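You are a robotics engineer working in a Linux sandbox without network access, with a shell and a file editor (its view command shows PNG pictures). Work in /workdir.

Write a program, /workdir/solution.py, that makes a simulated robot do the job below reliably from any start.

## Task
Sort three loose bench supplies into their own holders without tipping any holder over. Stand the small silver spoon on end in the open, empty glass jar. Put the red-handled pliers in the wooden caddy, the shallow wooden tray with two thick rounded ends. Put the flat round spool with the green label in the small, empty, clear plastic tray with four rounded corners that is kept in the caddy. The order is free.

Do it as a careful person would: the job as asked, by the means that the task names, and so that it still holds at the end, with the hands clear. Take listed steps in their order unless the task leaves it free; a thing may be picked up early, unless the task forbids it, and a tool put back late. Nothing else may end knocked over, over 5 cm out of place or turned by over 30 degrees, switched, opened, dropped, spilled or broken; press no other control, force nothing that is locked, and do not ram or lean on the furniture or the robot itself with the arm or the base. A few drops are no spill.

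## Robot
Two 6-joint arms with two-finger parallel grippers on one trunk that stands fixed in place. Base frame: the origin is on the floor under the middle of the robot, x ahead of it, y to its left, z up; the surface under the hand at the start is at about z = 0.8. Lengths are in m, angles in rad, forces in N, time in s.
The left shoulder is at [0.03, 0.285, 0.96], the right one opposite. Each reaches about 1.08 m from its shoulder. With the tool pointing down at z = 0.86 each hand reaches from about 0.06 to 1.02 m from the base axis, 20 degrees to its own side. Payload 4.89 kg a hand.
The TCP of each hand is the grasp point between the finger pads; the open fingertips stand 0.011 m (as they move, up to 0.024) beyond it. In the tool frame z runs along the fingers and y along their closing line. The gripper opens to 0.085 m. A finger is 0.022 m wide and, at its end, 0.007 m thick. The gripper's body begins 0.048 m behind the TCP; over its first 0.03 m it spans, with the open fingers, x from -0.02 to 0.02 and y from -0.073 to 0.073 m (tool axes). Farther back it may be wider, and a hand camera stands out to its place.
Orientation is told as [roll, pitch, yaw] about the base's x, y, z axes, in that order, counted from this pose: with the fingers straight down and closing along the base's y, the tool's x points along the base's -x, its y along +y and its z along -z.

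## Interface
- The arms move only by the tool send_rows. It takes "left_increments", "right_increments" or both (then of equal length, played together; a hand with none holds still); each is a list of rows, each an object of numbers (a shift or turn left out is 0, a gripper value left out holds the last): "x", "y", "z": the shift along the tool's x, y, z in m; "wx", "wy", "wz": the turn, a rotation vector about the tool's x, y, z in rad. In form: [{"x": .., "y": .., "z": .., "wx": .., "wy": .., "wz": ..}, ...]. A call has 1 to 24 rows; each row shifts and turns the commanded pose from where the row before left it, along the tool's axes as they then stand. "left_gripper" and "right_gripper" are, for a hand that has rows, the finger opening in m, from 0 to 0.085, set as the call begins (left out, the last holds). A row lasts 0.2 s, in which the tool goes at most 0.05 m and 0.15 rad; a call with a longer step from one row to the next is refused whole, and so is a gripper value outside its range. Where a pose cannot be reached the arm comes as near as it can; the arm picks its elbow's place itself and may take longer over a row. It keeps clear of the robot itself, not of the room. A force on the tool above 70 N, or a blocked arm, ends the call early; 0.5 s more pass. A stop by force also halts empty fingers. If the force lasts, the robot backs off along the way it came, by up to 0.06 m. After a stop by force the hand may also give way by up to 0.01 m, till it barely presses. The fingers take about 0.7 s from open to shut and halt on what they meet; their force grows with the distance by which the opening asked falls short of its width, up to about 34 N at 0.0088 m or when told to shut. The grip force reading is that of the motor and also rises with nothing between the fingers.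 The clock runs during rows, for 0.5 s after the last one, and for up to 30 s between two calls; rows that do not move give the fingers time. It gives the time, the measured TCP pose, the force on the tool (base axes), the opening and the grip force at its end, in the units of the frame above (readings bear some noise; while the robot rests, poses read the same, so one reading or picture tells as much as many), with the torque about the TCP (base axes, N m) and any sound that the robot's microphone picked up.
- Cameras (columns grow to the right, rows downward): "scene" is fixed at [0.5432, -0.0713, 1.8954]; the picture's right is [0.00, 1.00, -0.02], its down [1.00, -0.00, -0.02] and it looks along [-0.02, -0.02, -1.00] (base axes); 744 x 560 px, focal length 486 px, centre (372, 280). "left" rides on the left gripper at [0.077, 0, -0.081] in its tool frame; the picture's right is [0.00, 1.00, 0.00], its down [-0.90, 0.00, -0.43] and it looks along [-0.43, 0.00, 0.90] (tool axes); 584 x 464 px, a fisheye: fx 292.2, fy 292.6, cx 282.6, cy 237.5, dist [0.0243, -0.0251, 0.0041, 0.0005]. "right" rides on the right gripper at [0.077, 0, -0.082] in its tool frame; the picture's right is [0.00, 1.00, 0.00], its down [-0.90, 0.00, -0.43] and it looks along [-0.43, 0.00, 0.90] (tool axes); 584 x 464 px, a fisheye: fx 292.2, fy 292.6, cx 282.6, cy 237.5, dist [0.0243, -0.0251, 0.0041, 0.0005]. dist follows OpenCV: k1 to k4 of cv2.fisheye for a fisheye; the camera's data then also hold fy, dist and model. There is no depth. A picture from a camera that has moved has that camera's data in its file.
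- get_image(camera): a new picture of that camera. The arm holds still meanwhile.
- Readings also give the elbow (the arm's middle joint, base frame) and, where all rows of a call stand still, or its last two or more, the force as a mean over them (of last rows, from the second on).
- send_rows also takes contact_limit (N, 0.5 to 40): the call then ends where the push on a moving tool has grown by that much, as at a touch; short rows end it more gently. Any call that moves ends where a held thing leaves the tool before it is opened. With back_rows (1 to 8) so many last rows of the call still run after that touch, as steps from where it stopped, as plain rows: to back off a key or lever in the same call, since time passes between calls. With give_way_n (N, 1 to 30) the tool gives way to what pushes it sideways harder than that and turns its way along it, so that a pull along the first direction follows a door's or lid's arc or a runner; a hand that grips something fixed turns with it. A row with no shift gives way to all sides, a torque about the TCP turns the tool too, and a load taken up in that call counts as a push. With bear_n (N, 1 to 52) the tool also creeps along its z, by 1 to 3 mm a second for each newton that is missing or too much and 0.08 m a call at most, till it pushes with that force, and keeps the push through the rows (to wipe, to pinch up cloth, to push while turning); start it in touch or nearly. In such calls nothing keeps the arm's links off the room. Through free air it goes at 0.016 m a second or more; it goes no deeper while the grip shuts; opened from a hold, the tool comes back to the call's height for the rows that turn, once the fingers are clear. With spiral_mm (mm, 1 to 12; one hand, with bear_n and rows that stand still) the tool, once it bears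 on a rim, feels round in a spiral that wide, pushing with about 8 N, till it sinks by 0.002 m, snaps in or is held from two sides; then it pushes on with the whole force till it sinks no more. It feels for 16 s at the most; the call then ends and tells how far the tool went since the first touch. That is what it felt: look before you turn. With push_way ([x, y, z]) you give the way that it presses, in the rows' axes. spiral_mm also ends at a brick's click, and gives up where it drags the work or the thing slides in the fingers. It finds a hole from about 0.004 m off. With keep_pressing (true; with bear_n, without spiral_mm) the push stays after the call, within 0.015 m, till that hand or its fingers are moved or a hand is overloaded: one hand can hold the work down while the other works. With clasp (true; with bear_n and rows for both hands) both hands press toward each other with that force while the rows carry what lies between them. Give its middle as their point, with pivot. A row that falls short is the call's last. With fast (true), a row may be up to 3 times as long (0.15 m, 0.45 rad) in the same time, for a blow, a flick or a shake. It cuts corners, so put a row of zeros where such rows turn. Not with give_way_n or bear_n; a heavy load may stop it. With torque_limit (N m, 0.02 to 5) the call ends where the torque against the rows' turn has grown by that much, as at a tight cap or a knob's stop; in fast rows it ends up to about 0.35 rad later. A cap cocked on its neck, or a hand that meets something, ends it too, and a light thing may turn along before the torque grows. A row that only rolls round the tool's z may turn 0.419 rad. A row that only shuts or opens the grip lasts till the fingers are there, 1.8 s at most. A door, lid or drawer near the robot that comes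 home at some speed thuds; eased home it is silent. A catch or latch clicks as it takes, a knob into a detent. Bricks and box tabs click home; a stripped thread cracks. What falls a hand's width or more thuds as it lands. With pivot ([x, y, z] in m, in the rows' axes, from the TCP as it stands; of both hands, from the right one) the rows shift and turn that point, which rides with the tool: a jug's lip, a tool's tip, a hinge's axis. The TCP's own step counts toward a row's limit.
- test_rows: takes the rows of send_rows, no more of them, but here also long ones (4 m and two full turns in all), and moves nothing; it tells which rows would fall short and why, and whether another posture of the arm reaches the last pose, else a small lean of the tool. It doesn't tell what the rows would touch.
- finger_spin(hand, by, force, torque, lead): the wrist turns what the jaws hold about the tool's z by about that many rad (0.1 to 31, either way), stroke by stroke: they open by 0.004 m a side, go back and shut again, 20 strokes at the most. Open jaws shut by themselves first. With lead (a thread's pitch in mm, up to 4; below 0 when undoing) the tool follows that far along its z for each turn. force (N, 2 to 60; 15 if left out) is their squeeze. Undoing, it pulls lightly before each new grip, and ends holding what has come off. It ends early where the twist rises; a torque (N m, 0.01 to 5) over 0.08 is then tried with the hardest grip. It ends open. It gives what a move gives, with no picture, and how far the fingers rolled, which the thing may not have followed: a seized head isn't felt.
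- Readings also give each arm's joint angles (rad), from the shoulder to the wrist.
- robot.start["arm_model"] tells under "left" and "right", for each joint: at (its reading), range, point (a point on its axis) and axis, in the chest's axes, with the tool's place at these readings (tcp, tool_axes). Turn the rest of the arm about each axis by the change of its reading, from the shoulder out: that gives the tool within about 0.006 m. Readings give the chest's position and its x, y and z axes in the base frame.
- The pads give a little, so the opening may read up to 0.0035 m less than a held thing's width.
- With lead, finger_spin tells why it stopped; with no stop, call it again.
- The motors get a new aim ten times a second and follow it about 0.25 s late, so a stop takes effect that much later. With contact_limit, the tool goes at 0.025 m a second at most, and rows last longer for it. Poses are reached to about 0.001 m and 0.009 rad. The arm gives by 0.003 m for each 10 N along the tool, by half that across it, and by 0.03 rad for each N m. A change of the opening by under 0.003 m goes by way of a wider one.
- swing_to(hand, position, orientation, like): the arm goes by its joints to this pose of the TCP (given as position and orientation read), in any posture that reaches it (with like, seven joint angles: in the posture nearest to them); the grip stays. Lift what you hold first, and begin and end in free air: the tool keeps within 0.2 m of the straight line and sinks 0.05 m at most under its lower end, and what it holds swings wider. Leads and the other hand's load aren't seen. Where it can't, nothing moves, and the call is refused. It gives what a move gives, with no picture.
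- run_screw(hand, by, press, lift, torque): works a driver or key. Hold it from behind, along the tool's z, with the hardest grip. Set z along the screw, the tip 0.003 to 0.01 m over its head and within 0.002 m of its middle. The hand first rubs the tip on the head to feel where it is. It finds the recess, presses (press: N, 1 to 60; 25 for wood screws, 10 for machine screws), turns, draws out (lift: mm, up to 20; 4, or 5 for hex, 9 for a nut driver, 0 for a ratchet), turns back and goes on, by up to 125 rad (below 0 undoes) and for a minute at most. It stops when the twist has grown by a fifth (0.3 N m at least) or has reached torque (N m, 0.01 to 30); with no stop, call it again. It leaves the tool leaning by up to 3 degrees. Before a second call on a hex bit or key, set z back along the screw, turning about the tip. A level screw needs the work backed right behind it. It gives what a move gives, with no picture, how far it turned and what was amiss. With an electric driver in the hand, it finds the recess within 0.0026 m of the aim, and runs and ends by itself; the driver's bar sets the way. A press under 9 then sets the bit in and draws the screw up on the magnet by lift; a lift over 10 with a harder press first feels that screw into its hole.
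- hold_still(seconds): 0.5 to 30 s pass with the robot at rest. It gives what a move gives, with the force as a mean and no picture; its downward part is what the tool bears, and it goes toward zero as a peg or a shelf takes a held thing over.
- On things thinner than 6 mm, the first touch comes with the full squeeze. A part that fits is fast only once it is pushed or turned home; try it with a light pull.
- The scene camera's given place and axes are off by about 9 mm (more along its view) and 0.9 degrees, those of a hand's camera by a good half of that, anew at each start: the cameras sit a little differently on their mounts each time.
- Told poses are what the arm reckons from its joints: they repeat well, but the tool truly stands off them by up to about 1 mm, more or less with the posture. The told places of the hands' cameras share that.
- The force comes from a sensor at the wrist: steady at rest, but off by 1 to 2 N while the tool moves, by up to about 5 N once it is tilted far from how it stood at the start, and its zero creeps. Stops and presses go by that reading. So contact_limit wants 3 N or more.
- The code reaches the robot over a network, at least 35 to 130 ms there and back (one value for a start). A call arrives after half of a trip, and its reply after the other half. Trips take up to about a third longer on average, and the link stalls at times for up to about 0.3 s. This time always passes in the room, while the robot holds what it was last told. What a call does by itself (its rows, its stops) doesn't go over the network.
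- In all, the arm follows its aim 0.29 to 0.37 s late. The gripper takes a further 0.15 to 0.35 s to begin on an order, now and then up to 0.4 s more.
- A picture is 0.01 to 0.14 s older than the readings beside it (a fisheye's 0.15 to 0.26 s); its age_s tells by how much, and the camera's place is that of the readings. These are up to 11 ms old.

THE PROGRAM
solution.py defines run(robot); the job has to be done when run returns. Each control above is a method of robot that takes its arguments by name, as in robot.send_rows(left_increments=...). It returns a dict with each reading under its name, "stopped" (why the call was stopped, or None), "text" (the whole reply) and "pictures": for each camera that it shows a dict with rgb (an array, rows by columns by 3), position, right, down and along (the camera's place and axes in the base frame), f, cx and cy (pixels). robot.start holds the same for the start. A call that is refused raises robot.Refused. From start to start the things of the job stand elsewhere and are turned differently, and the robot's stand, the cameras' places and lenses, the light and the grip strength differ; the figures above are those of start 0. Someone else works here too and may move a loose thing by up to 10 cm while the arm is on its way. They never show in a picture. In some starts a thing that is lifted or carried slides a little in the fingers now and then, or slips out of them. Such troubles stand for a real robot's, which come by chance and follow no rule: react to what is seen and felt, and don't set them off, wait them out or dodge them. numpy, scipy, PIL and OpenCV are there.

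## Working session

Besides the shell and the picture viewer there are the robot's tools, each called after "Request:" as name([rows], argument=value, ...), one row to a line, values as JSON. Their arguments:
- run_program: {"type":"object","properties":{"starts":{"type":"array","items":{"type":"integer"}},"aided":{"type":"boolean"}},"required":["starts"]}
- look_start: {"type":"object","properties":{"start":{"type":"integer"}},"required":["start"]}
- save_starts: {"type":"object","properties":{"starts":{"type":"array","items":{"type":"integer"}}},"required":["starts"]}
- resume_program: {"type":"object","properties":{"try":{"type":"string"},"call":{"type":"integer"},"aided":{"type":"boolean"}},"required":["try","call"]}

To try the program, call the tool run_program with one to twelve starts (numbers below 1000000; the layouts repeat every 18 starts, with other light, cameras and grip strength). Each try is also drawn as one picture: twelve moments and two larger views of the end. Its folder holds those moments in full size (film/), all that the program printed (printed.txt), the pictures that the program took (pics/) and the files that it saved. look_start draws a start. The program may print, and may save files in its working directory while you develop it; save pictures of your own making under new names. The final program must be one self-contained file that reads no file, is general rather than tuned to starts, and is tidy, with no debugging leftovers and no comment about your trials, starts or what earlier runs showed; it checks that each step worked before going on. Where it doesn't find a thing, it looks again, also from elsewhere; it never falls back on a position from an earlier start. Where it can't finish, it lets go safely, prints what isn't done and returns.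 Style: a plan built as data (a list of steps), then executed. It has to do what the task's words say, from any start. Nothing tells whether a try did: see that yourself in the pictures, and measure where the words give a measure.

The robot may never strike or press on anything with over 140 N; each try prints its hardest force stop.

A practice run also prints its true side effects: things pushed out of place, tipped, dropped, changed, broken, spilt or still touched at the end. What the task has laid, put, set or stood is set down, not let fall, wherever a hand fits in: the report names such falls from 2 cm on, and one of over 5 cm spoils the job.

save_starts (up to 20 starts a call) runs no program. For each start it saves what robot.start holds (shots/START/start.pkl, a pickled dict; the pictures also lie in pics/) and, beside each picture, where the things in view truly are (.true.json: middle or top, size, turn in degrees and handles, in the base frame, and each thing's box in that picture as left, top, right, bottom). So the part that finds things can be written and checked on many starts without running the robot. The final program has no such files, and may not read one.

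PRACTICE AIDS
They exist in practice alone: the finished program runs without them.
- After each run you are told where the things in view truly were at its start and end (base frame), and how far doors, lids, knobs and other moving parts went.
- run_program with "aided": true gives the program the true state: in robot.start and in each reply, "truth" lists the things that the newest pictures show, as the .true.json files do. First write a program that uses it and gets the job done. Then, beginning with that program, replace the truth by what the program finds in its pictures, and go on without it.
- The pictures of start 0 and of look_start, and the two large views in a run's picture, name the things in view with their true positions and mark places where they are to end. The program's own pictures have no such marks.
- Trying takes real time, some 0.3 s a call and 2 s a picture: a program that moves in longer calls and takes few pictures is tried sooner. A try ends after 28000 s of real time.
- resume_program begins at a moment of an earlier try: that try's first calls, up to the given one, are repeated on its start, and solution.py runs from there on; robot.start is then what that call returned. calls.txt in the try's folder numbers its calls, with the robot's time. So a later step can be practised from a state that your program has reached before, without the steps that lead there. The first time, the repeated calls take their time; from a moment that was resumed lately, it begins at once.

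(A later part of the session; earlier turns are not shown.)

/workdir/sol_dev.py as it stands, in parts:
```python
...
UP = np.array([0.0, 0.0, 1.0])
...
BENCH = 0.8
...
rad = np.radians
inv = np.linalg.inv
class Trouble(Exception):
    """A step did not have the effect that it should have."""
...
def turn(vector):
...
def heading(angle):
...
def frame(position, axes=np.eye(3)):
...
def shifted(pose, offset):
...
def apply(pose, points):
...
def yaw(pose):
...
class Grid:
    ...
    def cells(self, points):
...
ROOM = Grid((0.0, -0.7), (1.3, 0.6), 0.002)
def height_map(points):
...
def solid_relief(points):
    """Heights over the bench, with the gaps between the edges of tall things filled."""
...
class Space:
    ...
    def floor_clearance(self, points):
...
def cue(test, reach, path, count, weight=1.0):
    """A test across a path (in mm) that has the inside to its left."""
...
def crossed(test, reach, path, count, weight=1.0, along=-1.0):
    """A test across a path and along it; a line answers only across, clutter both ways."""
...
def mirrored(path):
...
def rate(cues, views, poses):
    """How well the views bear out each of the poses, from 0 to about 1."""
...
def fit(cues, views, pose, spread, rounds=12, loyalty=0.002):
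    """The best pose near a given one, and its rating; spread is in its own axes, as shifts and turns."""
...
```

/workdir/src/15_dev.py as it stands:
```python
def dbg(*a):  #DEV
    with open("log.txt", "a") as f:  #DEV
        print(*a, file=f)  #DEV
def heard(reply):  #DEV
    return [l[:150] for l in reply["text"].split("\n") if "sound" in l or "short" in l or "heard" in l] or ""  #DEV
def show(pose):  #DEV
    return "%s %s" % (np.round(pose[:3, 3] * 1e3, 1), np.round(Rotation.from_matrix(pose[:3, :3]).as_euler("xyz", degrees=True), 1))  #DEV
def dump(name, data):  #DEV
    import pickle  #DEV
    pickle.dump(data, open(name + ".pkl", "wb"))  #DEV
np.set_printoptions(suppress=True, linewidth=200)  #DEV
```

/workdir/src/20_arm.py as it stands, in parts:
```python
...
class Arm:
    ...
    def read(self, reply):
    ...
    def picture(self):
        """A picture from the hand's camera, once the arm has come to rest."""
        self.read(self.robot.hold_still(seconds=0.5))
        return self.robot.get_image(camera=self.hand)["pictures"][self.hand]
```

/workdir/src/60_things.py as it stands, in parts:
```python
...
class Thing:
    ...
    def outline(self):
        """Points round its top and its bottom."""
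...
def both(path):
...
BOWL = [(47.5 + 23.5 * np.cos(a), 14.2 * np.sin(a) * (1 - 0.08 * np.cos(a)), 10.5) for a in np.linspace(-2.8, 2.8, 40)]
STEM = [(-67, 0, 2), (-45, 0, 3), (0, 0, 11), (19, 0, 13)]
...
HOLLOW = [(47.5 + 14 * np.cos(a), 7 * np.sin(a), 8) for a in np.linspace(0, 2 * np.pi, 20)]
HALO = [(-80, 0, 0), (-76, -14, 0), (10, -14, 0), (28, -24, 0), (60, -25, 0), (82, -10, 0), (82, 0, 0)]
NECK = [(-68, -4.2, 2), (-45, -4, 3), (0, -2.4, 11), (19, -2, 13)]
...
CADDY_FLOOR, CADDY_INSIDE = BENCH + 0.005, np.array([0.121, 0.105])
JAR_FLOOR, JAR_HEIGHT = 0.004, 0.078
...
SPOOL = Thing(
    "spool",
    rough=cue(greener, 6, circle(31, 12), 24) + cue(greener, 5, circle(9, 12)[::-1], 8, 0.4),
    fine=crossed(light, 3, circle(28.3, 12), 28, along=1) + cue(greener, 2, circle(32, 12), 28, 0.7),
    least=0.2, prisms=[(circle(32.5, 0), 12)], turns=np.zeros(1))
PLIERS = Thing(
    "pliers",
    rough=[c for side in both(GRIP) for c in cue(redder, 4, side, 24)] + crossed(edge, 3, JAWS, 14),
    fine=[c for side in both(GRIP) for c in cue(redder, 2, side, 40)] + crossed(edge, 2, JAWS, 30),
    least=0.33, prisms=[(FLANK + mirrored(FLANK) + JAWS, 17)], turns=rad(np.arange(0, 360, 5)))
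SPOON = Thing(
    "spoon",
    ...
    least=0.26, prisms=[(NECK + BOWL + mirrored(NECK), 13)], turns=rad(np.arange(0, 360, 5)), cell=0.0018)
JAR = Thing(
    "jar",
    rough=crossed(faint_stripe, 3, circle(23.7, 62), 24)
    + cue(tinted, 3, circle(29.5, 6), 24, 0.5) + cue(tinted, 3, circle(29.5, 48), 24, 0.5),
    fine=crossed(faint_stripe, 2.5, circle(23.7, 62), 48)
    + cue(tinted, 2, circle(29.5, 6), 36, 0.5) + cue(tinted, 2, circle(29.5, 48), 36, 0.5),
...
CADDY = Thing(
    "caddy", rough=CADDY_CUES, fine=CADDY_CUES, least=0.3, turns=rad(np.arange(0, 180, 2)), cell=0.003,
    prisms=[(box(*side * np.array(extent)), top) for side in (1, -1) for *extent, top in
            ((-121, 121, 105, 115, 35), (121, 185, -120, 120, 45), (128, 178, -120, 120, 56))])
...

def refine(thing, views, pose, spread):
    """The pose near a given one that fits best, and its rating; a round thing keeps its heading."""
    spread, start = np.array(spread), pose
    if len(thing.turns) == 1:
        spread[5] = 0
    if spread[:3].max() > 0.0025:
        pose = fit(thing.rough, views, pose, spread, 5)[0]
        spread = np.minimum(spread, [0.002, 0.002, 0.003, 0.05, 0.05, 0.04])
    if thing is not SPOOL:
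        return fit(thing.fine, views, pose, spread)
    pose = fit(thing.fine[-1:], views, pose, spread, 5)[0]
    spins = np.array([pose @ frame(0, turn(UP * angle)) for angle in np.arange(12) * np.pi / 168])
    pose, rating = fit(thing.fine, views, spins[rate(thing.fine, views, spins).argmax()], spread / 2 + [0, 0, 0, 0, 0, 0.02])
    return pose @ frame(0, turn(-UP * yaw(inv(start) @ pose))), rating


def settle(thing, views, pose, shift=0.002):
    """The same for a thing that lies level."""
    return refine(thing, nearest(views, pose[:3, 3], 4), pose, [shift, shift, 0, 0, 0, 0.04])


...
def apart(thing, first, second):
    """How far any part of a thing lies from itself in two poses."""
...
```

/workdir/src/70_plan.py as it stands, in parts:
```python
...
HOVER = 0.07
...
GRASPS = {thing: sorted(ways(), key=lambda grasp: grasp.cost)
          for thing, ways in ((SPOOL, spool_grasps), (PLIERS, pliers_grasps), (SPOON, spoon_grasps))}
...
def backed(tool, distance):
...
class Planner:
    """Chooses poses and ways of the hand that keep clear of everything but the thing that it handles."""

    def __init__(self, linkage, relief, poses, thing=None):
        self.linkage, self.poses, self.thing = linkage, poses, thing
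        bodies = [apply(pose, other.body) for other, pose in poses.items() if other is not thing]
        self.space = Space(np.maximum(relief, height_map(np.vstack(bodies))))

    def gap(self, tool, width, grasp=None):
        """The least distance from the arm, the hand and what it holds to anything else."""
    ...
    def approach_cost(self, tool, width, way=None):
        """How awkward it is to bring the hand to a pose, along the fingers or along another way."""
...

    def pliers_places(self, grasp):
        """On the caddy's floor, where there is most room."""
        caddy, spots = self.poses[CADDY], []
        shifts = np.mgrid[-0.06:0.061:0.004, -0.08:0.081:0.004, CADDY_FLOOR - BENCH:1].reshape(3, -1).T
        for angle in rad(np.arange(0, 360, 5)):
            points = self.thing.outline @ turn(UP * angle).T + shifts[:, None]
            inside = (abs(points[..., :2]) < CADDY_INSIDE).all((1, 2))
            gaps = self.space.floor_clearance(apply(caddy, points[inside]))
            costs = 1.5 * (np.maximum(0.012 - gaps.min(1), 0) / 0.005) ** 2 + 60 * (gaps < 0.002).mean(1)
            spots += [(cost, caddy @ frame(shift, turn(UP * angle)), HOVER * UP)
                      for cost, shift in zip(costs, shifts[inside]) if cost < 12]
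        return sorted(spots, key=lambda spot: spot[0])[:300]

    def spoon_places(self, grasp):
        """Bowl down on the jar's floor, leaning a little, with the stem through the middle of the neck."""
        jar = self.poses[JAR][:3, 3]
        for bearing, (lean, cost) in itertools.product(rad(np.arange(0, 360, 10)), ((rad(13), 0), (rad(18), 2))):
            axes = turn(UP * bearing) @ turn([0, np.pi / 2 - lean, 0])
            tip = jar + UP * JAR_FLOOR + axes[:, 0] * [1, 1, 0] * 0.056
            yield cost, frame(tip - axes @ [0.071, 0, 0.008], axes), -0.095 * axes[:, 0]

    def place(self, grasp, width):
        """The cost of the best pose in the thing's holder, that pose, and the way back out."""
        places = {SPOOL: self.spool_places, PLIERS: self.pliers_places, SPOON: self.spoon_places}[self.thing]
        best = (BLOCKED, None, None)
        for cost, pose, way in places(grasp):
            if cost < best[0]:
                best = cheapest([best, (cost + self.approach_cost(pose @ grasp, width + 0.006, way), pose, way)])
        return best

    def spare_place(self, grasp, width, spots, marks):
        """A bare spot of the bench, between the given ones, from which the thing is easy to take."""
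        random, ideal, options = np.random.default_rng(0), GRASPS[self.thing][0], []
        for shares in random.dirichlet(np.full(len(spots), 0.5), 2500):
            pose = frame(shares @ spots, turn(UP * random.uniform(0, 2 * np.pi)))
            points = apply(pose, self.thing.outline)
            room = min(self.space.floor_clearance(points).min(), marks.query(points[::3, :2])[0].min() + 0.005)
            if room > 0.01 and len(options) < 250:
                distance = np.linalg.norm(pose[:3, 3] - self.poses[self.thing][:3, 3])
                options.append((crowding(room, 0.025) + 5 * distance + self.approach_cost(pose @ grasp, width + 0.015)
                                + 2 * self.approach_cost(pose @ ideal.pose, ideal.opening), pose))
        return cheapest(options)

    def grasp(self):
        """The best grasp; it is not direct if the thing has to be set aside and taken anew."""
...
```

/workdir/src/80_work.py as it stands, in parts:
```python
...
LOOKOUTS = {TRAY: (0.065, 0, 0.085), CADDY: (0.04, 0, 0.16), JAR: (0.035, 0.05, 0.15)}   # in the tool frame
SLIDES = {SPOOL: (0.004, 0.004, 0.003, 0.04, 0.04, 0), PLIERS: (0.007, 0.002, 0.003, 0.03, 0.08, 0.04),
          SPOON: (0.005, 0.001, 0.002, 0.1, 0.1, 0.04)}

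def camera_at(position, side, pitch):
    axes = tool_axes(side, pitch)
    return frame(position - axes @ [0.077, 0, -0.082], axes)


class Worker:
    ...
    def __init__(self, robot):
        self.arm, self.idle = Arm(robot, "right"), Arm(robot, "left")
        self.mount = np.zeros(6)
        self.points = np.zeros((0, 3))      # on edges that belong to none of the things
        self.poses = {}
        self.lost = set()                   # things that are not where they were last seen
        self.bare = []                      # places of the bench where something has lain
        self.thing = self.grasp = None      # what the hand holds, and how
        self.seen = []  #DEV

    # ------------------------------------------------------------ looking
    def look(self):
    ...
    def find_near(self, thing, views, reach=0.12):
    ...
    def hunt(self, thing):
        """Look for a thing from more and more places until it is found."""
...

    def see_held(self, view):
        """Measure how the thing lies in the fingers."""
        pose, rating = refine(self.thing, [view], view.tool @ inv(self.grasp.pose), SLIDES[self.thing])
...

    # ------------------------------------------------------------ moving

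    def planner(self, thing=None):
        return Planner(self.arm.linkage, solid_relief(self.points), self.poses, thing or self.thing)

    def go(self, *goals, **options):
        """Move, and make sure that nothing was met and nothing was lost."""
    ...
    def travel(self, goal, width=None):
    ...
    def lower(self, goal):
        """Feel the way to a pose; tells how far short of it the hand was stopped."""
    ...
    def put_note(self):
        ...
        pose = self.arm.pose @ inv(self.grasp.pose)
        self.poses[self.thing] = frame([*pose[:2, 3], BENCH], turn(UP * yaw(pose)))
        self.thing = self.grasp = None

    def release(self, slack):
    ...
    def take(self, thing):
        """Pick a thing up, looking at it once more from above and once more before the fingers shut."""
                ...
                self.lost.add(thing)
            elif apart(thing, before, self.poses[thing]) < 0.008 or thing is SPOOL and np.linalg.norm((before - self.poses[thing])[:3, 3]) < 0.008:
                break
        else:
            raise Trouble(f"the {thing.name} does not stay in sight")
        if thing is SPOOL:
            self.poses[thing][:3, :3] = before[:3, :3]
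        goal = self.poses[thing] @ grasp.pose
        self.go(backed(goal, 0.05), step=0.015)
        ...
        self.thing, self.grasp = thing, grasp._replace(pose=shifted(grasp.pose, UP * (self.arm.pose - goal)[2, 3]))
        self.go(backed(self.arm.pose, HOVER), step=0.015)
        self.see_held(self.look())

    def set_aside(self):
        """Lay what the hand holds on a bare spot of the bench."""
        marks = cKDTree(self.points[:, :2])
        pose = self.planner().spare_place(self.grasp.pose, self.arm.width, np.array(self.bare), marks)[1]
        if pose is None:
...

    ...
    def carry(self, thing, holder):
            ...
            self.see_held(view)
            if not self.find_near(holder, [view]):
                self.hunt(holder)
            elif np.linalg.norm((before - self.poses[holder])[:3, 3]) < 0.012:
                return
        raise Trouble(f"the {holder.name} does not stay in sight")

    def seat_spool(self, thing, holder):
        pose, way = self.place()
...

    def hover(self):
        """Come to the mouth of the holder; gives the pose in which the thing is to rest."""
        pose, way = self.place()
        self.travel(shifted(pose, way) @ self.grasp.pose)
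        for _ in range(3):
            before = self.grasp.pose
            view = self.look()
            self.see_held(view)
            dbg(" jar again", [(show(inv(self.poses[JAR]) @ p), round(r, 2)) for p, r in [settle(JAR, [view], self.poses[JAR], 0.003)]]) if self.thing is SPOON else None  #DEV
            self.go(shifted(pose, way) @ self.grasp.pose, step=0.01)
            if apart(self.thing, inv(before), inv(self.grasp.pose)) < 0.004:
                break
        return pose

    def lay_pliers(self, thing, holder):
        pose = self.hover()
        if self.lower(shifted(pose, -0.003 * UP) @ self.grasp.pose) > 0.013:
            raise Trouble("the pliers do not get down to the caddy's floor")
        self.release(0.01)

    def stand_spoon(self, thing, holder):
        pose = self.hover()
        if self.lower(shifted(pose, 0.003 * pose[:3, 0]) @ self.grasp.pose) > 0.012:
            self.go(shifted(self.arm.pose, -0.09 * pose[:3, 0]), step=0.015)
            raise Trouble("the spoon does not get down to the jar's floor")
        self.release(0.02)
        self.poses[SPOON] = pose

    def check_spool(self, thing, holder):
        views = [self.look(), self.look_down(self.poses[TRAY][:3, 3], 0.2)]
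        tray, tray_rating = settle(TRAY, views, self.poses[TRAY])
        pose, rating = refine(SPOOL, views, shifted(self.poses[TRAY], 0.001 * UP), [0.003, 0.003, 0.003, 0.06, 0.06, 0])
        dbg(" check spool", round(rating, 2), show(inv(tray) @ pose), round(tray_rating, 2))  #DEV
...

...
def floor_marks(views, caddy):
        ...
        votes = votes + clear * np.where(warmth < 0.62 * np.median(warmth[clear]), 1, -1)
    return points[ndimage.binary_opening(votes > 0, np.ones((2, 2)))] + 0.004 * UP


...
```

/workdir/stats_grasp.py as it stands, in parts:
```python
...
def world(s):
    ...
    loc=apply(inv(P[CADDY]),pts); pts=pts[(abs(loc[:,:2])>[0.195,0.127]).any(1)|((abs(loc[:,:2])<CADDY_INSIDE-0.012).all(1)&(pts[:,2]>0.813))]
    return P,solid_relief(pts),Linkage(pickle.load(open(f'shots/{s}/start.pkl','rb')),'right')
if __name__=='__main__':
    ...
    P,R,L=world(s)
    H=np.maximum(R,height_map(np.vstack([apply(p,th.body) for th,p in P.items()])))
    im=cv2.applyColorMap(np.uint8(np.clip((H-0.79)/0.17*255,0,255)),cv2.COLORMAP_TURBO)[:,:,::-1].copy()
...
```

View /tmp/m.png

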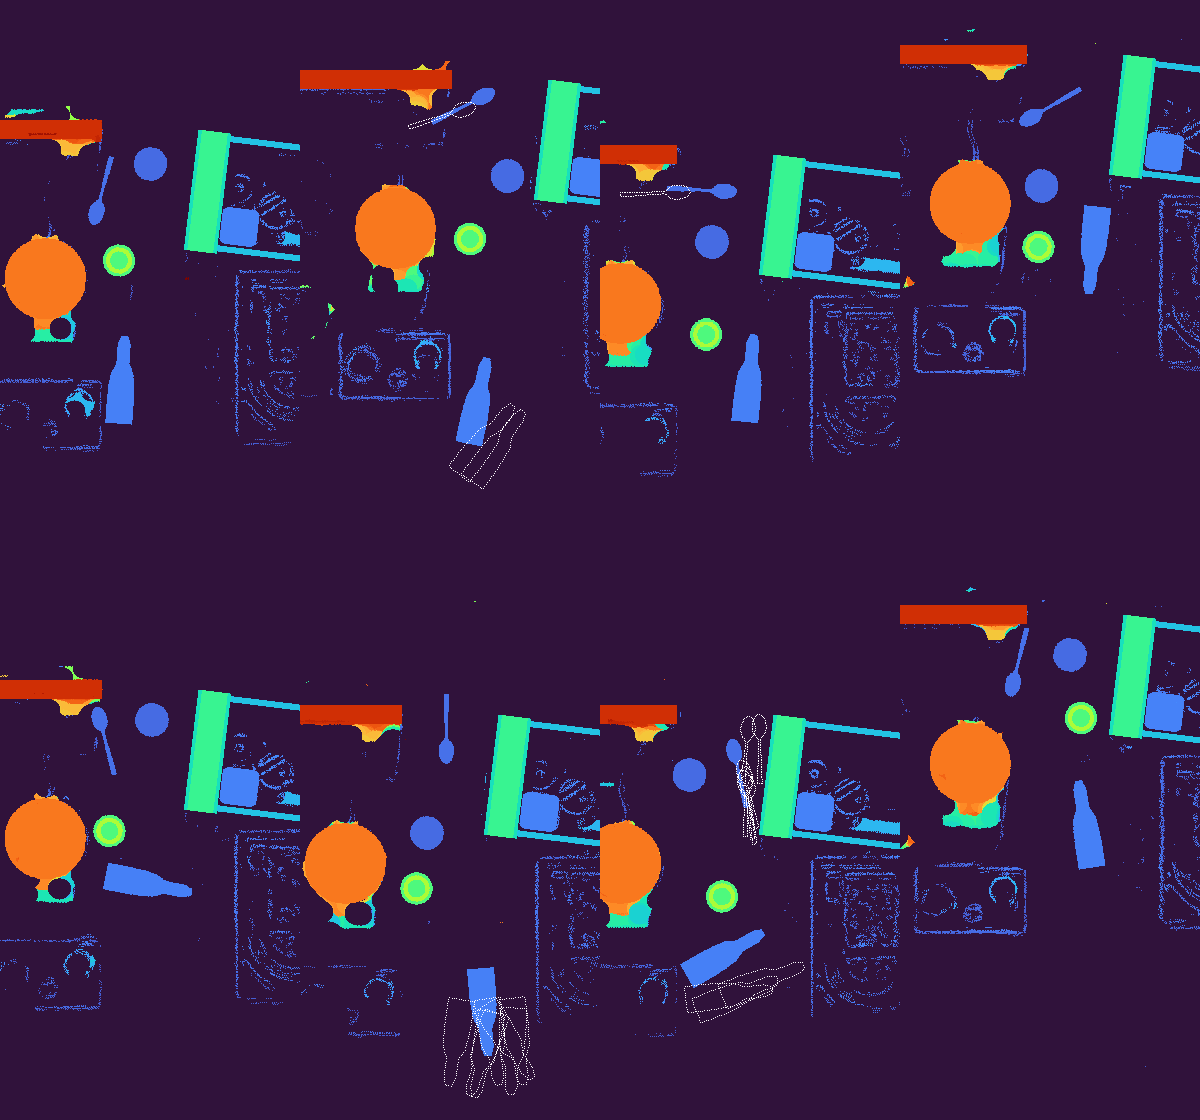

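```bash
cd /workdir; cat >> src/15_dev.py <<'EOF'
NAMES = {"stretch cord spool": "spool", "pliers": "pliers", "bead spoon": "spoon", "empty bead jar": "jar", "clear spool tray": "tray", "wooden caddy": "caddy"}  #DEV
TRUE = {}  #DEV
def note_truth(reply, pose):  #DEV
    things = reply.get("truth") or []  #DEV
    things = things.get("things", []) if isinstance(things, dict) else things  #DEV
    for t in things:  #DEV
        name = NAMES.get(t["name"])  #DEV
        if name:  #DEV
            now = (tuple(t["centre"]), t.get("yaw"), t.get("tilt"), tuple(t.get("foot_top_z", ())))  #DEV
            if name in TRUE and TRUE[name] != now:  #DEV
                dbg("   TRUE", name, *now, "in tool", np.round(apply(inv(pose), np.array(t["centre"])) * 1e3))  #DEV
            TRUE[name] = now  #DEV
EOF
python3 - <<'EOF'
def sub(f,a,b):
    s=open(f).read(); assert s.count(a)==1,(f,a); open(f,'w').write(s.replace(a,b))
def between(f,a,b,new):
    s=open(f).read(); i=s.index(a); j=s.index(b,i); open(f,'w').write(s[:i]+new+s[j:])
f='src/20_arm.py'
sub(f,'''        return self.robot.get_image(camera=self.hand)["pictures"][self.hand]''','''        reply = self.robot.get_image(camera=self.hand)
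        note_truth(reply, self.pose)  #DEV
        return reply["pictures"][self.hand]''')

f='src/60_things.py'
between(f,'SPOON = Thing(','JAR = Thing(','''SPOON_RIM = (crossed(edge, 1.3, BOWL, 40, 2) + crossed(stripe, 5.5, STEM, 24, 0.4)
             + [c for side in both(NECK) for c in crossed(edge, 1.2, side, 16, 0.3)])
SPOON = Thing(
    "spoon",
    rough=crossed(edge, 2, BOWL, 24, 2) + crossed(stripe, 6, STEM, 16, 0.7)
    + crossed(busy, 3, HOLLOW, 8, 0.5, 1) + crossed(busy, 3, HALO + mirrored(HALO), 24, -0.6, 1),
    fine=SPOON_RIM + cue(other_hue, 8, BOWL, 16, -0.4)
    + crossed(busy, 3, HOLLOW, 16, 0.5, 1) + crossed(busy, 2.5, HALO + mirrored(HALO), 40, -0.6, 1),
    least=0.26, prisms=[(NECK + BOWL + mirrored(NECK), 13)], turns=rad(np.arange(0, 360, 5)), cell=0.0018)
''')
between(f,'def refine(','def settle(','''def refine(thing, views, pose, spread, cues=None, loyalty=0.002):
    """The pose near a given one that fits best, and its rating; a round thing keeps its heading."""
    spread, start = np.array(spread), pose
    if len(thing.turns) == 1:
        spread[5] = 0
    if spread[:3].max() > 0.0025 and not cues:
        pose = fit(thing.rough, views, pose, spread, 5)[0]
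        spread = np.minimum(spread, [0.002, 0.002, 0.003, 0.05, 0.05, 0.04])
    if thing is not SPOOL:
        return fit(cues or thing.fine, views, pose, spread, loyalty=loyalty)
    pose = fit(thing.fine[-1:], views, pose, spread, 5)[0]
    spins = np.array([pose @ frame(0, turn(UP * angle)) for angle in np.arange(12) * np.pi / 168])
    pose, rating = fit(thing.fine, views, spins[rate(thing.fine, views, spins).argmax()], spread / 2 + [0, 0, 0, 0, 0, 0.02])
    return pose @ frame(0, turn(-UP * yaw(inv(start) @ pose))), rating


''')

f='src/70_plan.py'
between(f,'    def pliers_places(','    def place(','''    def pliers_places(self, grasp):
        """On the caddy's floor, where there is most room."""
        caddy, spots = self.poses[CADDY], []
        shifts = np.mgrid[-0.06:0.061:0.004, -0.08:0.081:0.004, CADDY_FLOOR - BENCH:1].reshape(3, -1).T
        body = np.vstack([PLIERS.outline[:90], PLIERS.body[::29]])
        for angle in rad(np.arange(0, 360, 5)):
            points = body @ turn(UP * angle).T + shifts[:, None]
            walls = (CADDY_INSIDE - abs(points[..., :2])).min((1, 2))
            inside = walls > 0.005
            points = apply(caddy, points[inside])
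            gaps = self.space.floor_clearance(points)
            costs = ((np.maximum(0.012 - gaps.min(1), 0) / 0.006) ** 2 + (np.maximum(0.014 - walls[inside], 0) / 0.004) ** 2
                     + 60 * (gaps < 0.002).mean(1) + 30 * (self.flat[ROOM.cells(points)] > 0).mean(1))
            spots += [(cost, caddy @ frame(shift, turn(UP * angle)), HOVER * UP)
                      for cost, shift in zip(costs, shifts[inside]) if cost < 12]
        return sorted(spots, key=lambda spot: spot[0])[:400]

    def spoon_places(self, grasp):
        """Bowl down on the middle of the jar's floor, or just over it, with the stem near the neck's far side."""
        jar = self.poses[JAR][:3, 3]
        for (lean, cost), rise, bearing in itertools.product(((rad(13), 0), (rad(18), 2)), (0, 0.004, 0.008),
                                                             rad(np.arange(0, 360, 10))):
            axes = turn(UP * bearing) @ turn([0, np.pi / 2 - lean, 0])
            tip = jar + UP * (JAR_FLOOR + rise) + heading(bearing) * (0.074 * np.tan(lean) - 0.012)
            yield cost + (rise / 0.004) ** 2, frame(tip - axes @ [0.071, 0, 0.009], axes), (0.088 - rise) * UP

''')
sub(f,'''    def __init__(self, linkage, relief, poses, thing=None):
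        self.linkage, self.poses, self.thing = linkage, poses, thing
''','''    def __init__(self, linkage, points, poses, thing=None):
        self.linkage, self.poses, self.thing = linkage, poses, thing
        self.flat = height_map(points)
''')
sub(f,'np.maximum(relief, height_map','np.maximum(solid_relief(points), height_map')
sub(f,'''    def spare_place(self, grasp, width, spots, marks):
        """A bare spot of the bench, between the given ones, from which the thing is easy to take."""
        random, ideal, options = np.random.default_rng(0), GRASPS[self.thing][0], []
        for shares in random.dirichlet(np.full(len(spots), 0.5), 2500):
            pose = frame(shares @ spots, turn(UP * random.uniform(0, 2 * np.pi)))
            points = apply(pose, self.thing.outline)
            room = min(self.space.floor_clearance(points).min(), marks.query(points[::3, :2])[0].min() + 0.005)
''','''    def spare_place(self, grasp, width, spots):
        """A bare spot of the bench, between the given ones, from which the thing is easy to take."""
        random, ideal, options = np.random.default_rng(0), GRASPS[self.thing][0], []
        unmarked = ROOM.cell * cv2.distanceTransform(np.uint8(self.flat == 0), cv2.DIST_L2, 5)
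        for shares in random.dirichlet(np.full(len(spots), 0.5), 2500):
            pose = frame(shares @ spots + [*random.normal(0, 0.015, 2), 0], turn(UP * random.uniform(0, 2 * np.pi)))
            points = apply(pose, self.thing.outline)
            room = min(self.space.floor_clearance(points).min(), unmarked[ROOM.cells(points)].min() + 0.005)
''')
sub(f,'''                                + 2 * self.approach_cost(pose @ ideal.pose, ideal.opening), pose))''','''                                + 2 * self.approach_cost(pose @ ideal.pose, ideal.opening), pose))''')

f='src/80_work.py'
between(f,'SLIDES = {','def camera_at','''SLIDES = {SPOOL: (0.003, 0.001, 0.003, 0.03, 0.06, 0), PLIERS: (0.004, 0.001, 0.003, 0.03, 0.06, 0.02),
          SPOON: (0.004, 0.001, 0.003, 0.03, 0.06, 0.02)}


''')
sub(f,'''        self.thing = self.grasp = None      # what the hand holds, and how
''','''        self.thing = self.grasp = None      # what the hand holds, and how
        self.sight = None                   # the pose in the tool frame in which it appears to the camera
''')
between(f,'    def see_held(','    # ------------------------------------------------------------ moving','''    def fit_held(self, view, pose, spread):
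        cues = SPOON_RIM if self.thing is SPOON else self.thing.fine
        return refine(self.thing, [view], pose, spread, cues, 0.01)

    def see_taken(self, view):
        """Measure how the shutting fingers have shifted the thing, and note how it looks between them."""
        spread = [0.002 * (self.thing is not PLIERS), 0.002, 0, 0, 0, 0.04]
        pose = self.fit_held(view, view.tool @ inv(self.grasp.pose), spread)[0]
        dbg(" taken", show(self.grasp.pose @ inv(view.tool) @ pose))  #DEV
        self.grasp = self.grasp._replace(pose=inv(pose) @ view.tool)
        self.sight = inv(view.tool) @ self.fit_held(view, pose, SLIDES[self.thing])[0]

    def see_held(self, view):
        """Follow the thing if it has slid in the fingers; tells how far it has."""
        expected, spread = view.tool @ self.sight, np.array(SLIDES[self.thing])
        unmoved = self.fit_held(view, expected, spread / 10)[1]
        pose, rating = max([self.fit_held(view, expected, spread),
                            self.fit_held(view, fit(self.thing.rough, [view], expected, 3 * spread)[0], spread / 2)],
                           key=lambda option: option[1])
        dbg(" held", self.thing.name, round(unmoved, 2), round(rating, 2), "change", show(inv(expected) @ pose))  #DEV
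        if rating < max(unmoved + 0.07, 0.8 * self.thing.least):
            return 0.0
        self.sight = inv(view.tool) @ pose
        self.grasp = self.grasp._replace(pose=inv(pose) @ expected @ self.grasp.pose)
        return apart(self.thing, pose, expected)

''')
sub(f,'Planner(self.arm.linkage, solid_relief(self.points), self.poses','Planner(self.arm.linkage, self.points, self.poses')
sub(f,'''        self.poses[self.thing] = frame([*pose[:2, 3], BENCH], turn(UP * yaw(pose)))''','''        self.poses[self.thing] = frame([*pose[:2, 3], BENCH], turn(UP * yaw(pose) * (self.thing is not SPOOL)))''')
sub(f,''' < 0.008 or thing is SPOOL and np.linalg.norm((before - self.poses[thing])[:3, 3]) < 0.008:''',''' < 0.008:''')
sub(f,'''        if thing is SPOOL:
            self.poses[thing][:3, :3] = before[:3, :3]
''','')
sub(f,'''        self.go(backed(self.arm.pose, HOVER), step=0.015)
        self.see_held(self.look())

    def set_aside''','''        self.see_taken(self.look())
        self.go(backed(self.arm.pose, HOVER), step=0.015)
        self.see_held(self.look())

    def set_aside''')
sub(f,'''        marks = cKDTree(self.points[:, :2])
        pose = self.planner().spare_place(self.grasp.pose, self.arm.width, np.array(self.bare), marks)[1]''','''        pose = self.planner().spare_place(self.grasp.pose, self.arm.width, np.array(self.bare))[1]''')
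sub(f,'''            if not self.find_near(holder, [view]):
                self.hunt(holder)
            elif np.linalg.norm((before - self.poses[holder])[:3, 3]) < 0.012:
                return
''','''            if not self.find_near(holder, [view]):
                self.hunt(holder)
            elif np.linalg.norm((before - self.poses[holder])[:3, 3]) < 0.012:
                if holder is CADDY:
                    self.poses[holder] = before
                return
''')
between(f,'    def hover(self)','    def check_spool','''    def hover(self):
        """Come to the mouth of the holder; gives the pose in which the thing is to rest."""
        for _ in range(4):
            pose, way = self.place()
            self.travel(shifted(pose, way) @ self.grasp.pose)
            view = self.look()
            slid = self.see_held(view)
            dbg(" jar again", [(show(inv(self.poses[JAR]) @ p), round(r, 2)) for p, r in [settle(JAR, [view], self.poses[JAR], 0.003)]]) if self.thing is SPOON else None  #DEV
            if slid < 0.004:
                self.go(shifted(pose, way) @ self.grasp.pose, step=0.01)
                return pose
        raise Trouble(f"the {self.thing.name} keeps sliding in the fingers")

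    def lay_pliers(self, thing, holder):
        pose = self.hover()
        if self.lower(shifted(pose, -0.005 * UP) @ self.grasp.pose) > 0.015:
            raise Trouble("the pliers do not get down to the caddy's floor")
        self.release(0.01)

    def stand_spoon(self, thing, holder):
        pose = self.hover()
        top = self.arm.pose
        if self.lower(pose @ self.grasp.pose) > 0.01:
            self.go(top, step=0.015)
            raise Trouble("the spoon does not get down to the jar's floor")
        view = self.look()  #DEV
        self.see_held(view)  #DEV
        dbg(" jar again", [(show(inv(self.poses[JAR]) @ p), round(r, 2)) for p, r in [settle(JAR, [view], self.poses[JAR], 0.003)]])  #DEV
        self.release(0.012)
        self.poses[SPOON] = pose

''')
sub(f,'''    return points[ndimage.binary_opening(votes > 0, np.ones((2, 2)))] + 0.004 * UP''','''    return points[ndimage.binary_opening(votes > 0, np.ones((2, 2)))] - 0.003 * UP''')
s=open('stats_grasp.py').read().replace('return P,solid_relief(pts),','return P,pts,').replace('H=np.maximum(R,','H=np.maximum(solid_relief(R),'); open('stats_grasp.py','w').write(s)
EOF
./build.sh; cat > /tmp/o.py <<'EOF'
import sys; sys.path.insert(0,'/workdir')
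from stats_grasp import *
sol_dev.dbg=lambda *a:None
for s in map(int,sys.argv[1:]):
    P,R,L=world(s)
    for th in (SPOOL,PLIERS,SPOON):
        t=time.time(); pl=Planner(L,R,P,th)
        try: g=pl.grasp()
        except Trouble as e: print(e); continue
        c,pose,way=pl.place(g.pose,g.width)
        print(s,th.name,'cost %.1f'%g.cost,g.direct,show(g.pose),'gap %.4f'%pl.gap(P[th]@g.pose,g.opening),'place %.1f'%c,pose is not None and (show(inv(P[CADDY])@pose if th is PLIERS else pose),round(pl.gap(pose@g.pose,g.width+.006),4)),'%.1fs'%(time.time()-t))
        if th is not SPOON: del P[th]
EOF
python3 /tmp/o.py 0 5 10 13
```

```text
0 spool cost 0.0 True [ 0.   0.  24.1] [180.   0. 130.] gap 0.0167 place 3.9 ('[573.  38. 860.] [ 0.  0. -7.]', np.float32(0.0114)) 1.1s
0 pliers cost 3.2 True [ 1.1  0.2 26.7] [180. -10. -12.] gap 0.0081 place 2.4 ('[16. 52.  5.] [  0.   0. 165.]', np.float32(0.0072)) 5.0s
0 spoon cost 8.0 False [-7.7 -0.  25.3] [180.   2.  -0.] gap 0.0155 place inf False 0.8s
5 spool cost 0.0 True [ 0.   0.  24.1] [180.   0. 130.] gap 0.0164 place 3.9 ('[473. 138. 860.] [ 0.  0. -7.]', np.float32(0.0114)) 0.6s
5 pliers cost 1.2 True [ 3.  -0.  26.7] [180.  10.  -0.] gap 0.0138 place 1.7 ('[16. 52.  5.] [  0.   0. 160.]', np.float32(0.0084)) 6.1s
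5 spoon cost 11.0 False [13.7 -0.6 27.1] [180.  30.  -6.] gap 0.0100 place inf False 1.0s
10 spool cost 0.0 True [ 0.   0.  24.1] [180.   0.  20.] gap 0.0144 place 3.9 ('[423.  88. 860.] [  0.   0. 103.]', np.float32(0.0114)) 0.9s
10 pliers cost 0.0 True [ 2.   0.  25.2] [180.   0.  -0.] gap 0.0099 place 1.9 ('[20. 52.  5.] [  0.   0. 175.]', np.float32(0.0085)) 6.7s
10 spoon cost 1.0 True [-35.2   0.   27.2] [180. -26.  -0.] gap 0.0179 place 1.5 ('[ 632.4 -160.6  875.2] [   0.   77. -170.]', np.float32(0.0113)) 3.9s
13 spool cost 0.0 True [ 0.   0.  24.1] [180.   0.  70.] gap 0.0156 place 3.9 ('[623.  38. 860.] [ 0.  0. 53.]', np.float32(0.0114)) 0.9s
13 pliers cost 4.5 True [-24.    0.4  27.1] [180. -30.  -6.] gap 0.0131 place 5.3 ('[-16.  60.   5.] [  0.   0. 165.]', np.float32(0.0036)) 17.7s
13 spoon cost 1.0 True [-35.2   0.   27.2] [180. -26.  -0.] gap 0.0179 place 1.5 ('[ 794.5 -214.7  875.2] [  0.  77. 160.]', np.float32(0.0113)) 3.4s
```

```bash
cd /workdir; cp sol_dev.py solution.py
```

```text
(no output)
```

Request:
run_program(starts=[18,28,13], aided=true)

```text
start 18: the program ran to its end; ended at 364 s after 199 calls; force stops 0; side effects: none; picture: runs/007_start18/film.png
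truly, at the start (base frame, m): bead spoon middle [0.499, -0.236, 0.807], turned -15.0 degrees; empty bead jar middle [0.64, -0.203, 0.839], turned 142.0 degrees; pliers middle [0.879, -0.19, 0.808], turned 176.0 degrees; wooden caddy middle [0.521, 0.126, 0.828], turned 83.0 degrees; stretch cord spool middle [0.447, -0.14, 0.806], turned 78.0 degrees; clear spool tray middle [0.573, 0.038, 0.812], turned 83.0 degrees; beading wire spool middle [0.541, 0.109, 0.812], turned 32.0 degrees; glue carton middle [0.601, 0.165, 0.818], turned 83.0 degrees; cleaner lid middle [0.681, -0.35, 0.916], turned to -0.0 degrees (shut 0.0, open 100.0); spool plug middle [0.489, 0.085, 0.811], turned 90.0 degrees; bead reamer middle [0.566, 0.187, 0.81], turned 82.0 degrees; clear thread spool middle [0.497, 0.038, 0.81], turned 90.0 degrees; tweezer leg middle [0.517, 0.217, 0.809], turned to -0.0 degrees (shut 0.0, open 2.0); steel tweezers middle [0.522, 0.218, 0.806], turned 16.0 degrees; needle case cap middle [0.629, -0.038, 0.818], turned 83.0 degrees; leaf charm middle [0.722, 0.154, 0.812], turned 94.0 degrees
truly, at the end (base frame, m): bead spoon middle [0.649, -0.209, 0.865], turned 145.0 degrees; empty bead jar middle [0.64, -0.203, 0.839], turned 142.0 degrees; pliers middle [0.453, 0.117, 0.813], turned -107.0 degrees; wooden caddy middle [0.521, 0.126, 0.828], turned 83.0 degrees; stretch cord spool middle [0.572, 0.037, 0.812], turned -9.0 degrees; clear spool tray middle [0.573, 0.038, 0.812], turned 83.0 degrees; ultrasonic cleaner plug middle [0.408, -0.3, 0.885], turned 90.0 degrees; cleaner lid middle [0.681, -0.35, 0.916], turned to -0.0 degrees (shut 0.0, open 100.0); ultrasonic cleaner cord middle [0.496, -0.328, 0.811]; needle case cap middle [0.629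, -0.038, 0.818], turned 83.0 degrees; ultrasonic cleaner middle [0.697, -0.35, 0.855], turned 90.0 degrees; UV resin lamp plug middle [0.408, 0.61, 0.885], turned 90.0 degrees; clear thread spool middle [0.497, 0.038, 0.81], turned 90.0 degrees; cleaner start key middle [0.781, -0.35, 0.854], slid to -0.0 (shut 0.0, open 0.002); spool plug middle [0.489, 0.085, 0.811], turned 90.0 degrees; beading wire spool middle [0.541, 0.109, 0.812], turned 32.0 degrees
truly, parts that move: cleaner lid turns from 0 (shut) to 100 (open) degrees: -0 at the start, -0 to -0 on the way, -0 at the end; tweezer leg turns from 0 (shut) to 2 (open) degrees: -0 at the start, -0 to -0 on the way, -0 at the end; felt polishing wheel turns from -3600 (shut) to 3600 (open) degrees: -3600 at the start, -3600 to -3600 on the way, -3600 at the end; cleaner start key slides from 0 (shut) to 2 (open) mm: -0 at the start, -0 to -0 on the way, -0 at the end
put the pliers in the caddy: the fingers did not shut on the pliers

start 28: the program crashed; ended at 288 s after 156 calls; force stops 0; side effects: bead spoon is still touched; picture: runs/007_start28/film.png
truly, at the start (base frame, m): bead spoon middle [0.331, -0.139, 0.807], turned -60.0 degrees; empty bead jar middle [0.613, -0.164, 0.839], turned -93.0 degrees; pliers middle [0.619, -0.062, 0.808], turned -6.0 degrees; wooden caddy middle [0.371, 0.176, 0.828], turned 83.0 degrees; stretch cord spool middle [0.491, -0.158, 0.806], turned 46.0 degrees; clear spool tray middle [0.423, 0.088, 0.812], turned 83.0 degrees; cleaner lid middle [0.531, -0.3, 0.916], turned to -0.0 degrees (shut 0.0, open 100.0); ultrasonic cleaner middle [0.547, -0.3, 0.855], turned 90.0 degrees; square glass bead middle [0.604, 0.307, 0.826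], turned 164.0 degrees; ultrasonic cleaner plug middle [0.258, -0.25, 0.885], turned 90.0 degrees; cleaner start key middle [0.631, -0.3, 0.854], slid to -0.0 (shut 0.0, open 0.002); marked zip packet middle [0.544, 0.281, 0.817], turned 136.0 degrees; leaf charm middle [0.572, 0.204, 0.812], turned 94.0 degrees; bead box lid middle [0.618, 0.338, 0.824], turned to 180.0 degrees (shut 0.0, open 180.0); tangle of findings middle [0.569, 0.229, 0.807], turned 90.0 degrees; tangle of findings middle [0.598, 0.227, 0.807], turned 90.0 degrees
truly, at the end (base frame, m): bead spoon middle [0.315, -0.113, 0.87], turned -59.0 degrees; empty bead jar middle [0.613, -0.164, 0.839], turned -93.0 degrees; pliers middle [0.304, 0.162, 0.816], turned -95.0 degrees; wooden caddy middle [0.37, 0.173, 0.828], turned 83.0 degrees; stretch cord spool middle [0.42, 0.087, 0.812], turned -68.0 degrees; clear spool tray middle [0.421, 0.085, 0.812], turned 83.0 degrees; ultrasonic cleaner plug middle [0.258, -0.25, 0.885], turned 90.0 degrees; clear thread spool middle [0.345, 0.086, 0.81], turned 90.0 degrees; needle case cap middle [0.477, 0.009, 0.818], turned 83.0 degrees; ultrasonic cleaner cord middle [0.346, -0.278, 0.811]; spool plug middle [0.338, 0.133, 0.811], turned 90.0 degrees; beading wire spool middle [0.39, 0.157, 0.812], turned 32.0 degrees; cleaner lid middle [0.531, -0.3, 0.916], turned to -0.0 degrees (shut 0.0, open 100.0); ultrasonic cleaner middle [0.547, -0.3, 0.855], turned 90.0 degrees; bead reamer middle [0.415, 0.235, 0.81], turned 81.0 degrees; small glue bottle middle [0.45, 0.22, 0.815], turned 159.0 degrees
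truly, parts that move: cleaner lid turns from 0 (shut) to 100 (open) degrees: -0 at the start, -0 to -0 on the way, -0 at the end; cleaner start key slides from 0 (shut) to 2 (open) mm: -0 at the start, -0 to -0 on the way, -0 at the end; bead box lid turns from 0 (shut) to 180 (open) degrees: 180 at the start, 180 to 180 on the way, 180 at the end; felt polishing wheel turns from -3600 (shut) to 3600 (open) degrees: -3600 at the start, -3600 to -3600 on the way, -3600 at the end; UV lamp start key slides from 0 (shut) to 2 (open) mm: -0 at the start, -0 to -0 on the way, -0 at the end; tweezer leg turns from 0 (shut) to 2 (open) degrees: -0 at the start, -0 to -0 on the way, -0 at the end
put the spool in the clear tray: the spool does not lie between the fingers
Traceback (most recent call last):
  File "solution.py", line 1353, in run
    trouble = perform(worker, step)
  File "solution.py", line 1335, in perform
    action(worker, *step.things)
    ~~~~~~^^^^^^^^^^^^^^^^^^^^^^
  File "solution.py", line 1212, in carry
    self.travel(lookout)
    ~~~~~~~~~~~^^^^^^^^^
  File "solution.py", line 1077, in travel
    self.go(*corners, step=0.03 if self.thing else 0.04, width=width)
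    ~~~~~~~^^^^^^^^^^^^^^^^^^^^^^^^^^^^^^^^^^^^^^^^^^^^^^^^^^^^^^^^^^
  File "solution.py", line 1070, in go
    stopped = self.arm.move(*goals, **options)
  File "solution.py", line 190, in move
    self.send(rows[first:first + 24], width, **options)
    ~~~~~~~~~^^^^^^^^^^^^^^^^^^^^^^^^^^^^^^^^^^^^^^^^^^
  File "solution.py", line 177, in send
    self.read(self.robot.send_rows(**options))
              ~~~~~~~~~~~~~~~~~~~~^^^^^^^^^^^
Refused: row 6 steps farther than a row can; nothing moved

start 13: the program ran to its end; ended at 183 s after 104 calls; force stops 0; side effects: none; picture: runs/007_start13/film.png
truly, at the start (base frame, m): bead spoon middle [0.455, -0.148, 0.807], turned 0.0 degrees; empty bead jar middle [0.776, -0.208, 0.839], turned 160.0 degrees; pliers middle [1.024, -0.08, 0.808], turned 5.0 degrees; wooden caddy middle [0.571, 0.126, 0.828], turned 83.0 degrees; stretch cord spool middle [0.665, -0.187, 0.806], turned 121.0 degrees; clear spool tray middle [0.623, 0.038, 0.812], turned 83.0 degrees; ultrasonic cleaner plug middle [0.458, -0.3, 0.885], turned 90.0 degrees; glue carton middle [0.651, 0.165, 0.818], turned 83.0 degrees; bead reamer middle [0.616, 0.187, 0.81], turned 82.0 degrees; tweezer leg middle [0.567, 0.217, 0.809], turned to -0.0 degrees (shut 0.0, open 2.0); steel tweezers middle [0.572, 0.218, 0.806], turned 16.0 degrees; beading wire spool middle [0.591, 0.109, 0.812], turned 32.0 degrees; spool plug middle [0.539, 0.085, 0.811], turned 90.0 degrees; marked zip packet middle [0.744, 0.231, 0.817], turned 136.0 degrees; clear thread spool middle [0.547, 0.038, 0.81], turned 90.0 degrees; leaf charm middle [0.772, 0.154, 0.812], turned 94.0 degrees
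truly, at the end (base frame, m): bead spoon middle [0.455, -0.148, 0.807], turned 0.0 degrees; empty bead jar middle [0.776, -0.208, 0.839], turned 160.0 degrees; pliers middle [1.024, -0.08, 0.808], turned 5.0 degrees; wooden caddy middle [0.571, 0.126, 0.828], turned 83.0 degrees; stretch cord spool middle [0.622, 0.039, 0.812], turned 44.0 degrees; clear spool tray middle [0.623, 0.038, 0.812], turned 83.0 degrees; long packet of beads middle [0.897, -0.011, 0.803], turned 93.0 degrees; oval clasp middle [0.884, 0.117, 0.813], turned 95.0 degrees; heart bead middle [0.944, 0.119, 0.806], turned 98.0 degrees; foil glass bead middle [0.953, 0.132, 0.809], turned 82.0 degrees; silver cuff middle [0.978, -0.285, 0.816], turned 0.0 degrees; crystal slider bead middle [0.878, 0.133, 0.814], turned 44.0 degrees; tangle of findings middle [0.87, 0.129, 0.807], turned 90.0 degrees; bronze coin bead middle [0.936, 0.135, 0.806], turned 65.0 degrees; tangle of chain middle [0.834, 0.117, 0.807], turned 90.0 degrees; spiral bead middle [0.924, 0.137, 0.806], turned 90.0 degrees
truly, parts that move: tweezer leg turns from 0 (shut) to 2 (open) degrees: -0 at the start, -0 to -0 on the way, -0 at the end; cleaner lid turns from 0 (shut) to 100 (open) degrees: -0 at the start, -0 to -0 on the way, -0 at the end; cleaner start key slides from 0 (shut) to 2 (open) mm: -0 at the start, -0 to -0 on the way, -0 at the end
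put the pliers in the caddy: the pliers does not lie between the fingers
put the pliers in the caddy: there is no clear way for the hand
put the pliers in the caddy: there is no clear way for the hand
Not done: put the pliers in the caddy (there is no clear way for the hand).
stand the spoon in the jar: there is no clear way for the hand
stand the spoon in the jar: there is no clear way for the hand
stand the spoon in the jar: there is no clear way for the hand
Not done: stand the spoon in the jar (there is no clear way for the hand).
take the hand away: there is no clear way for the hand
take the hand away: there is no clear way for the hand
Not done: take the hand away (there is no clear way for the hand).
```

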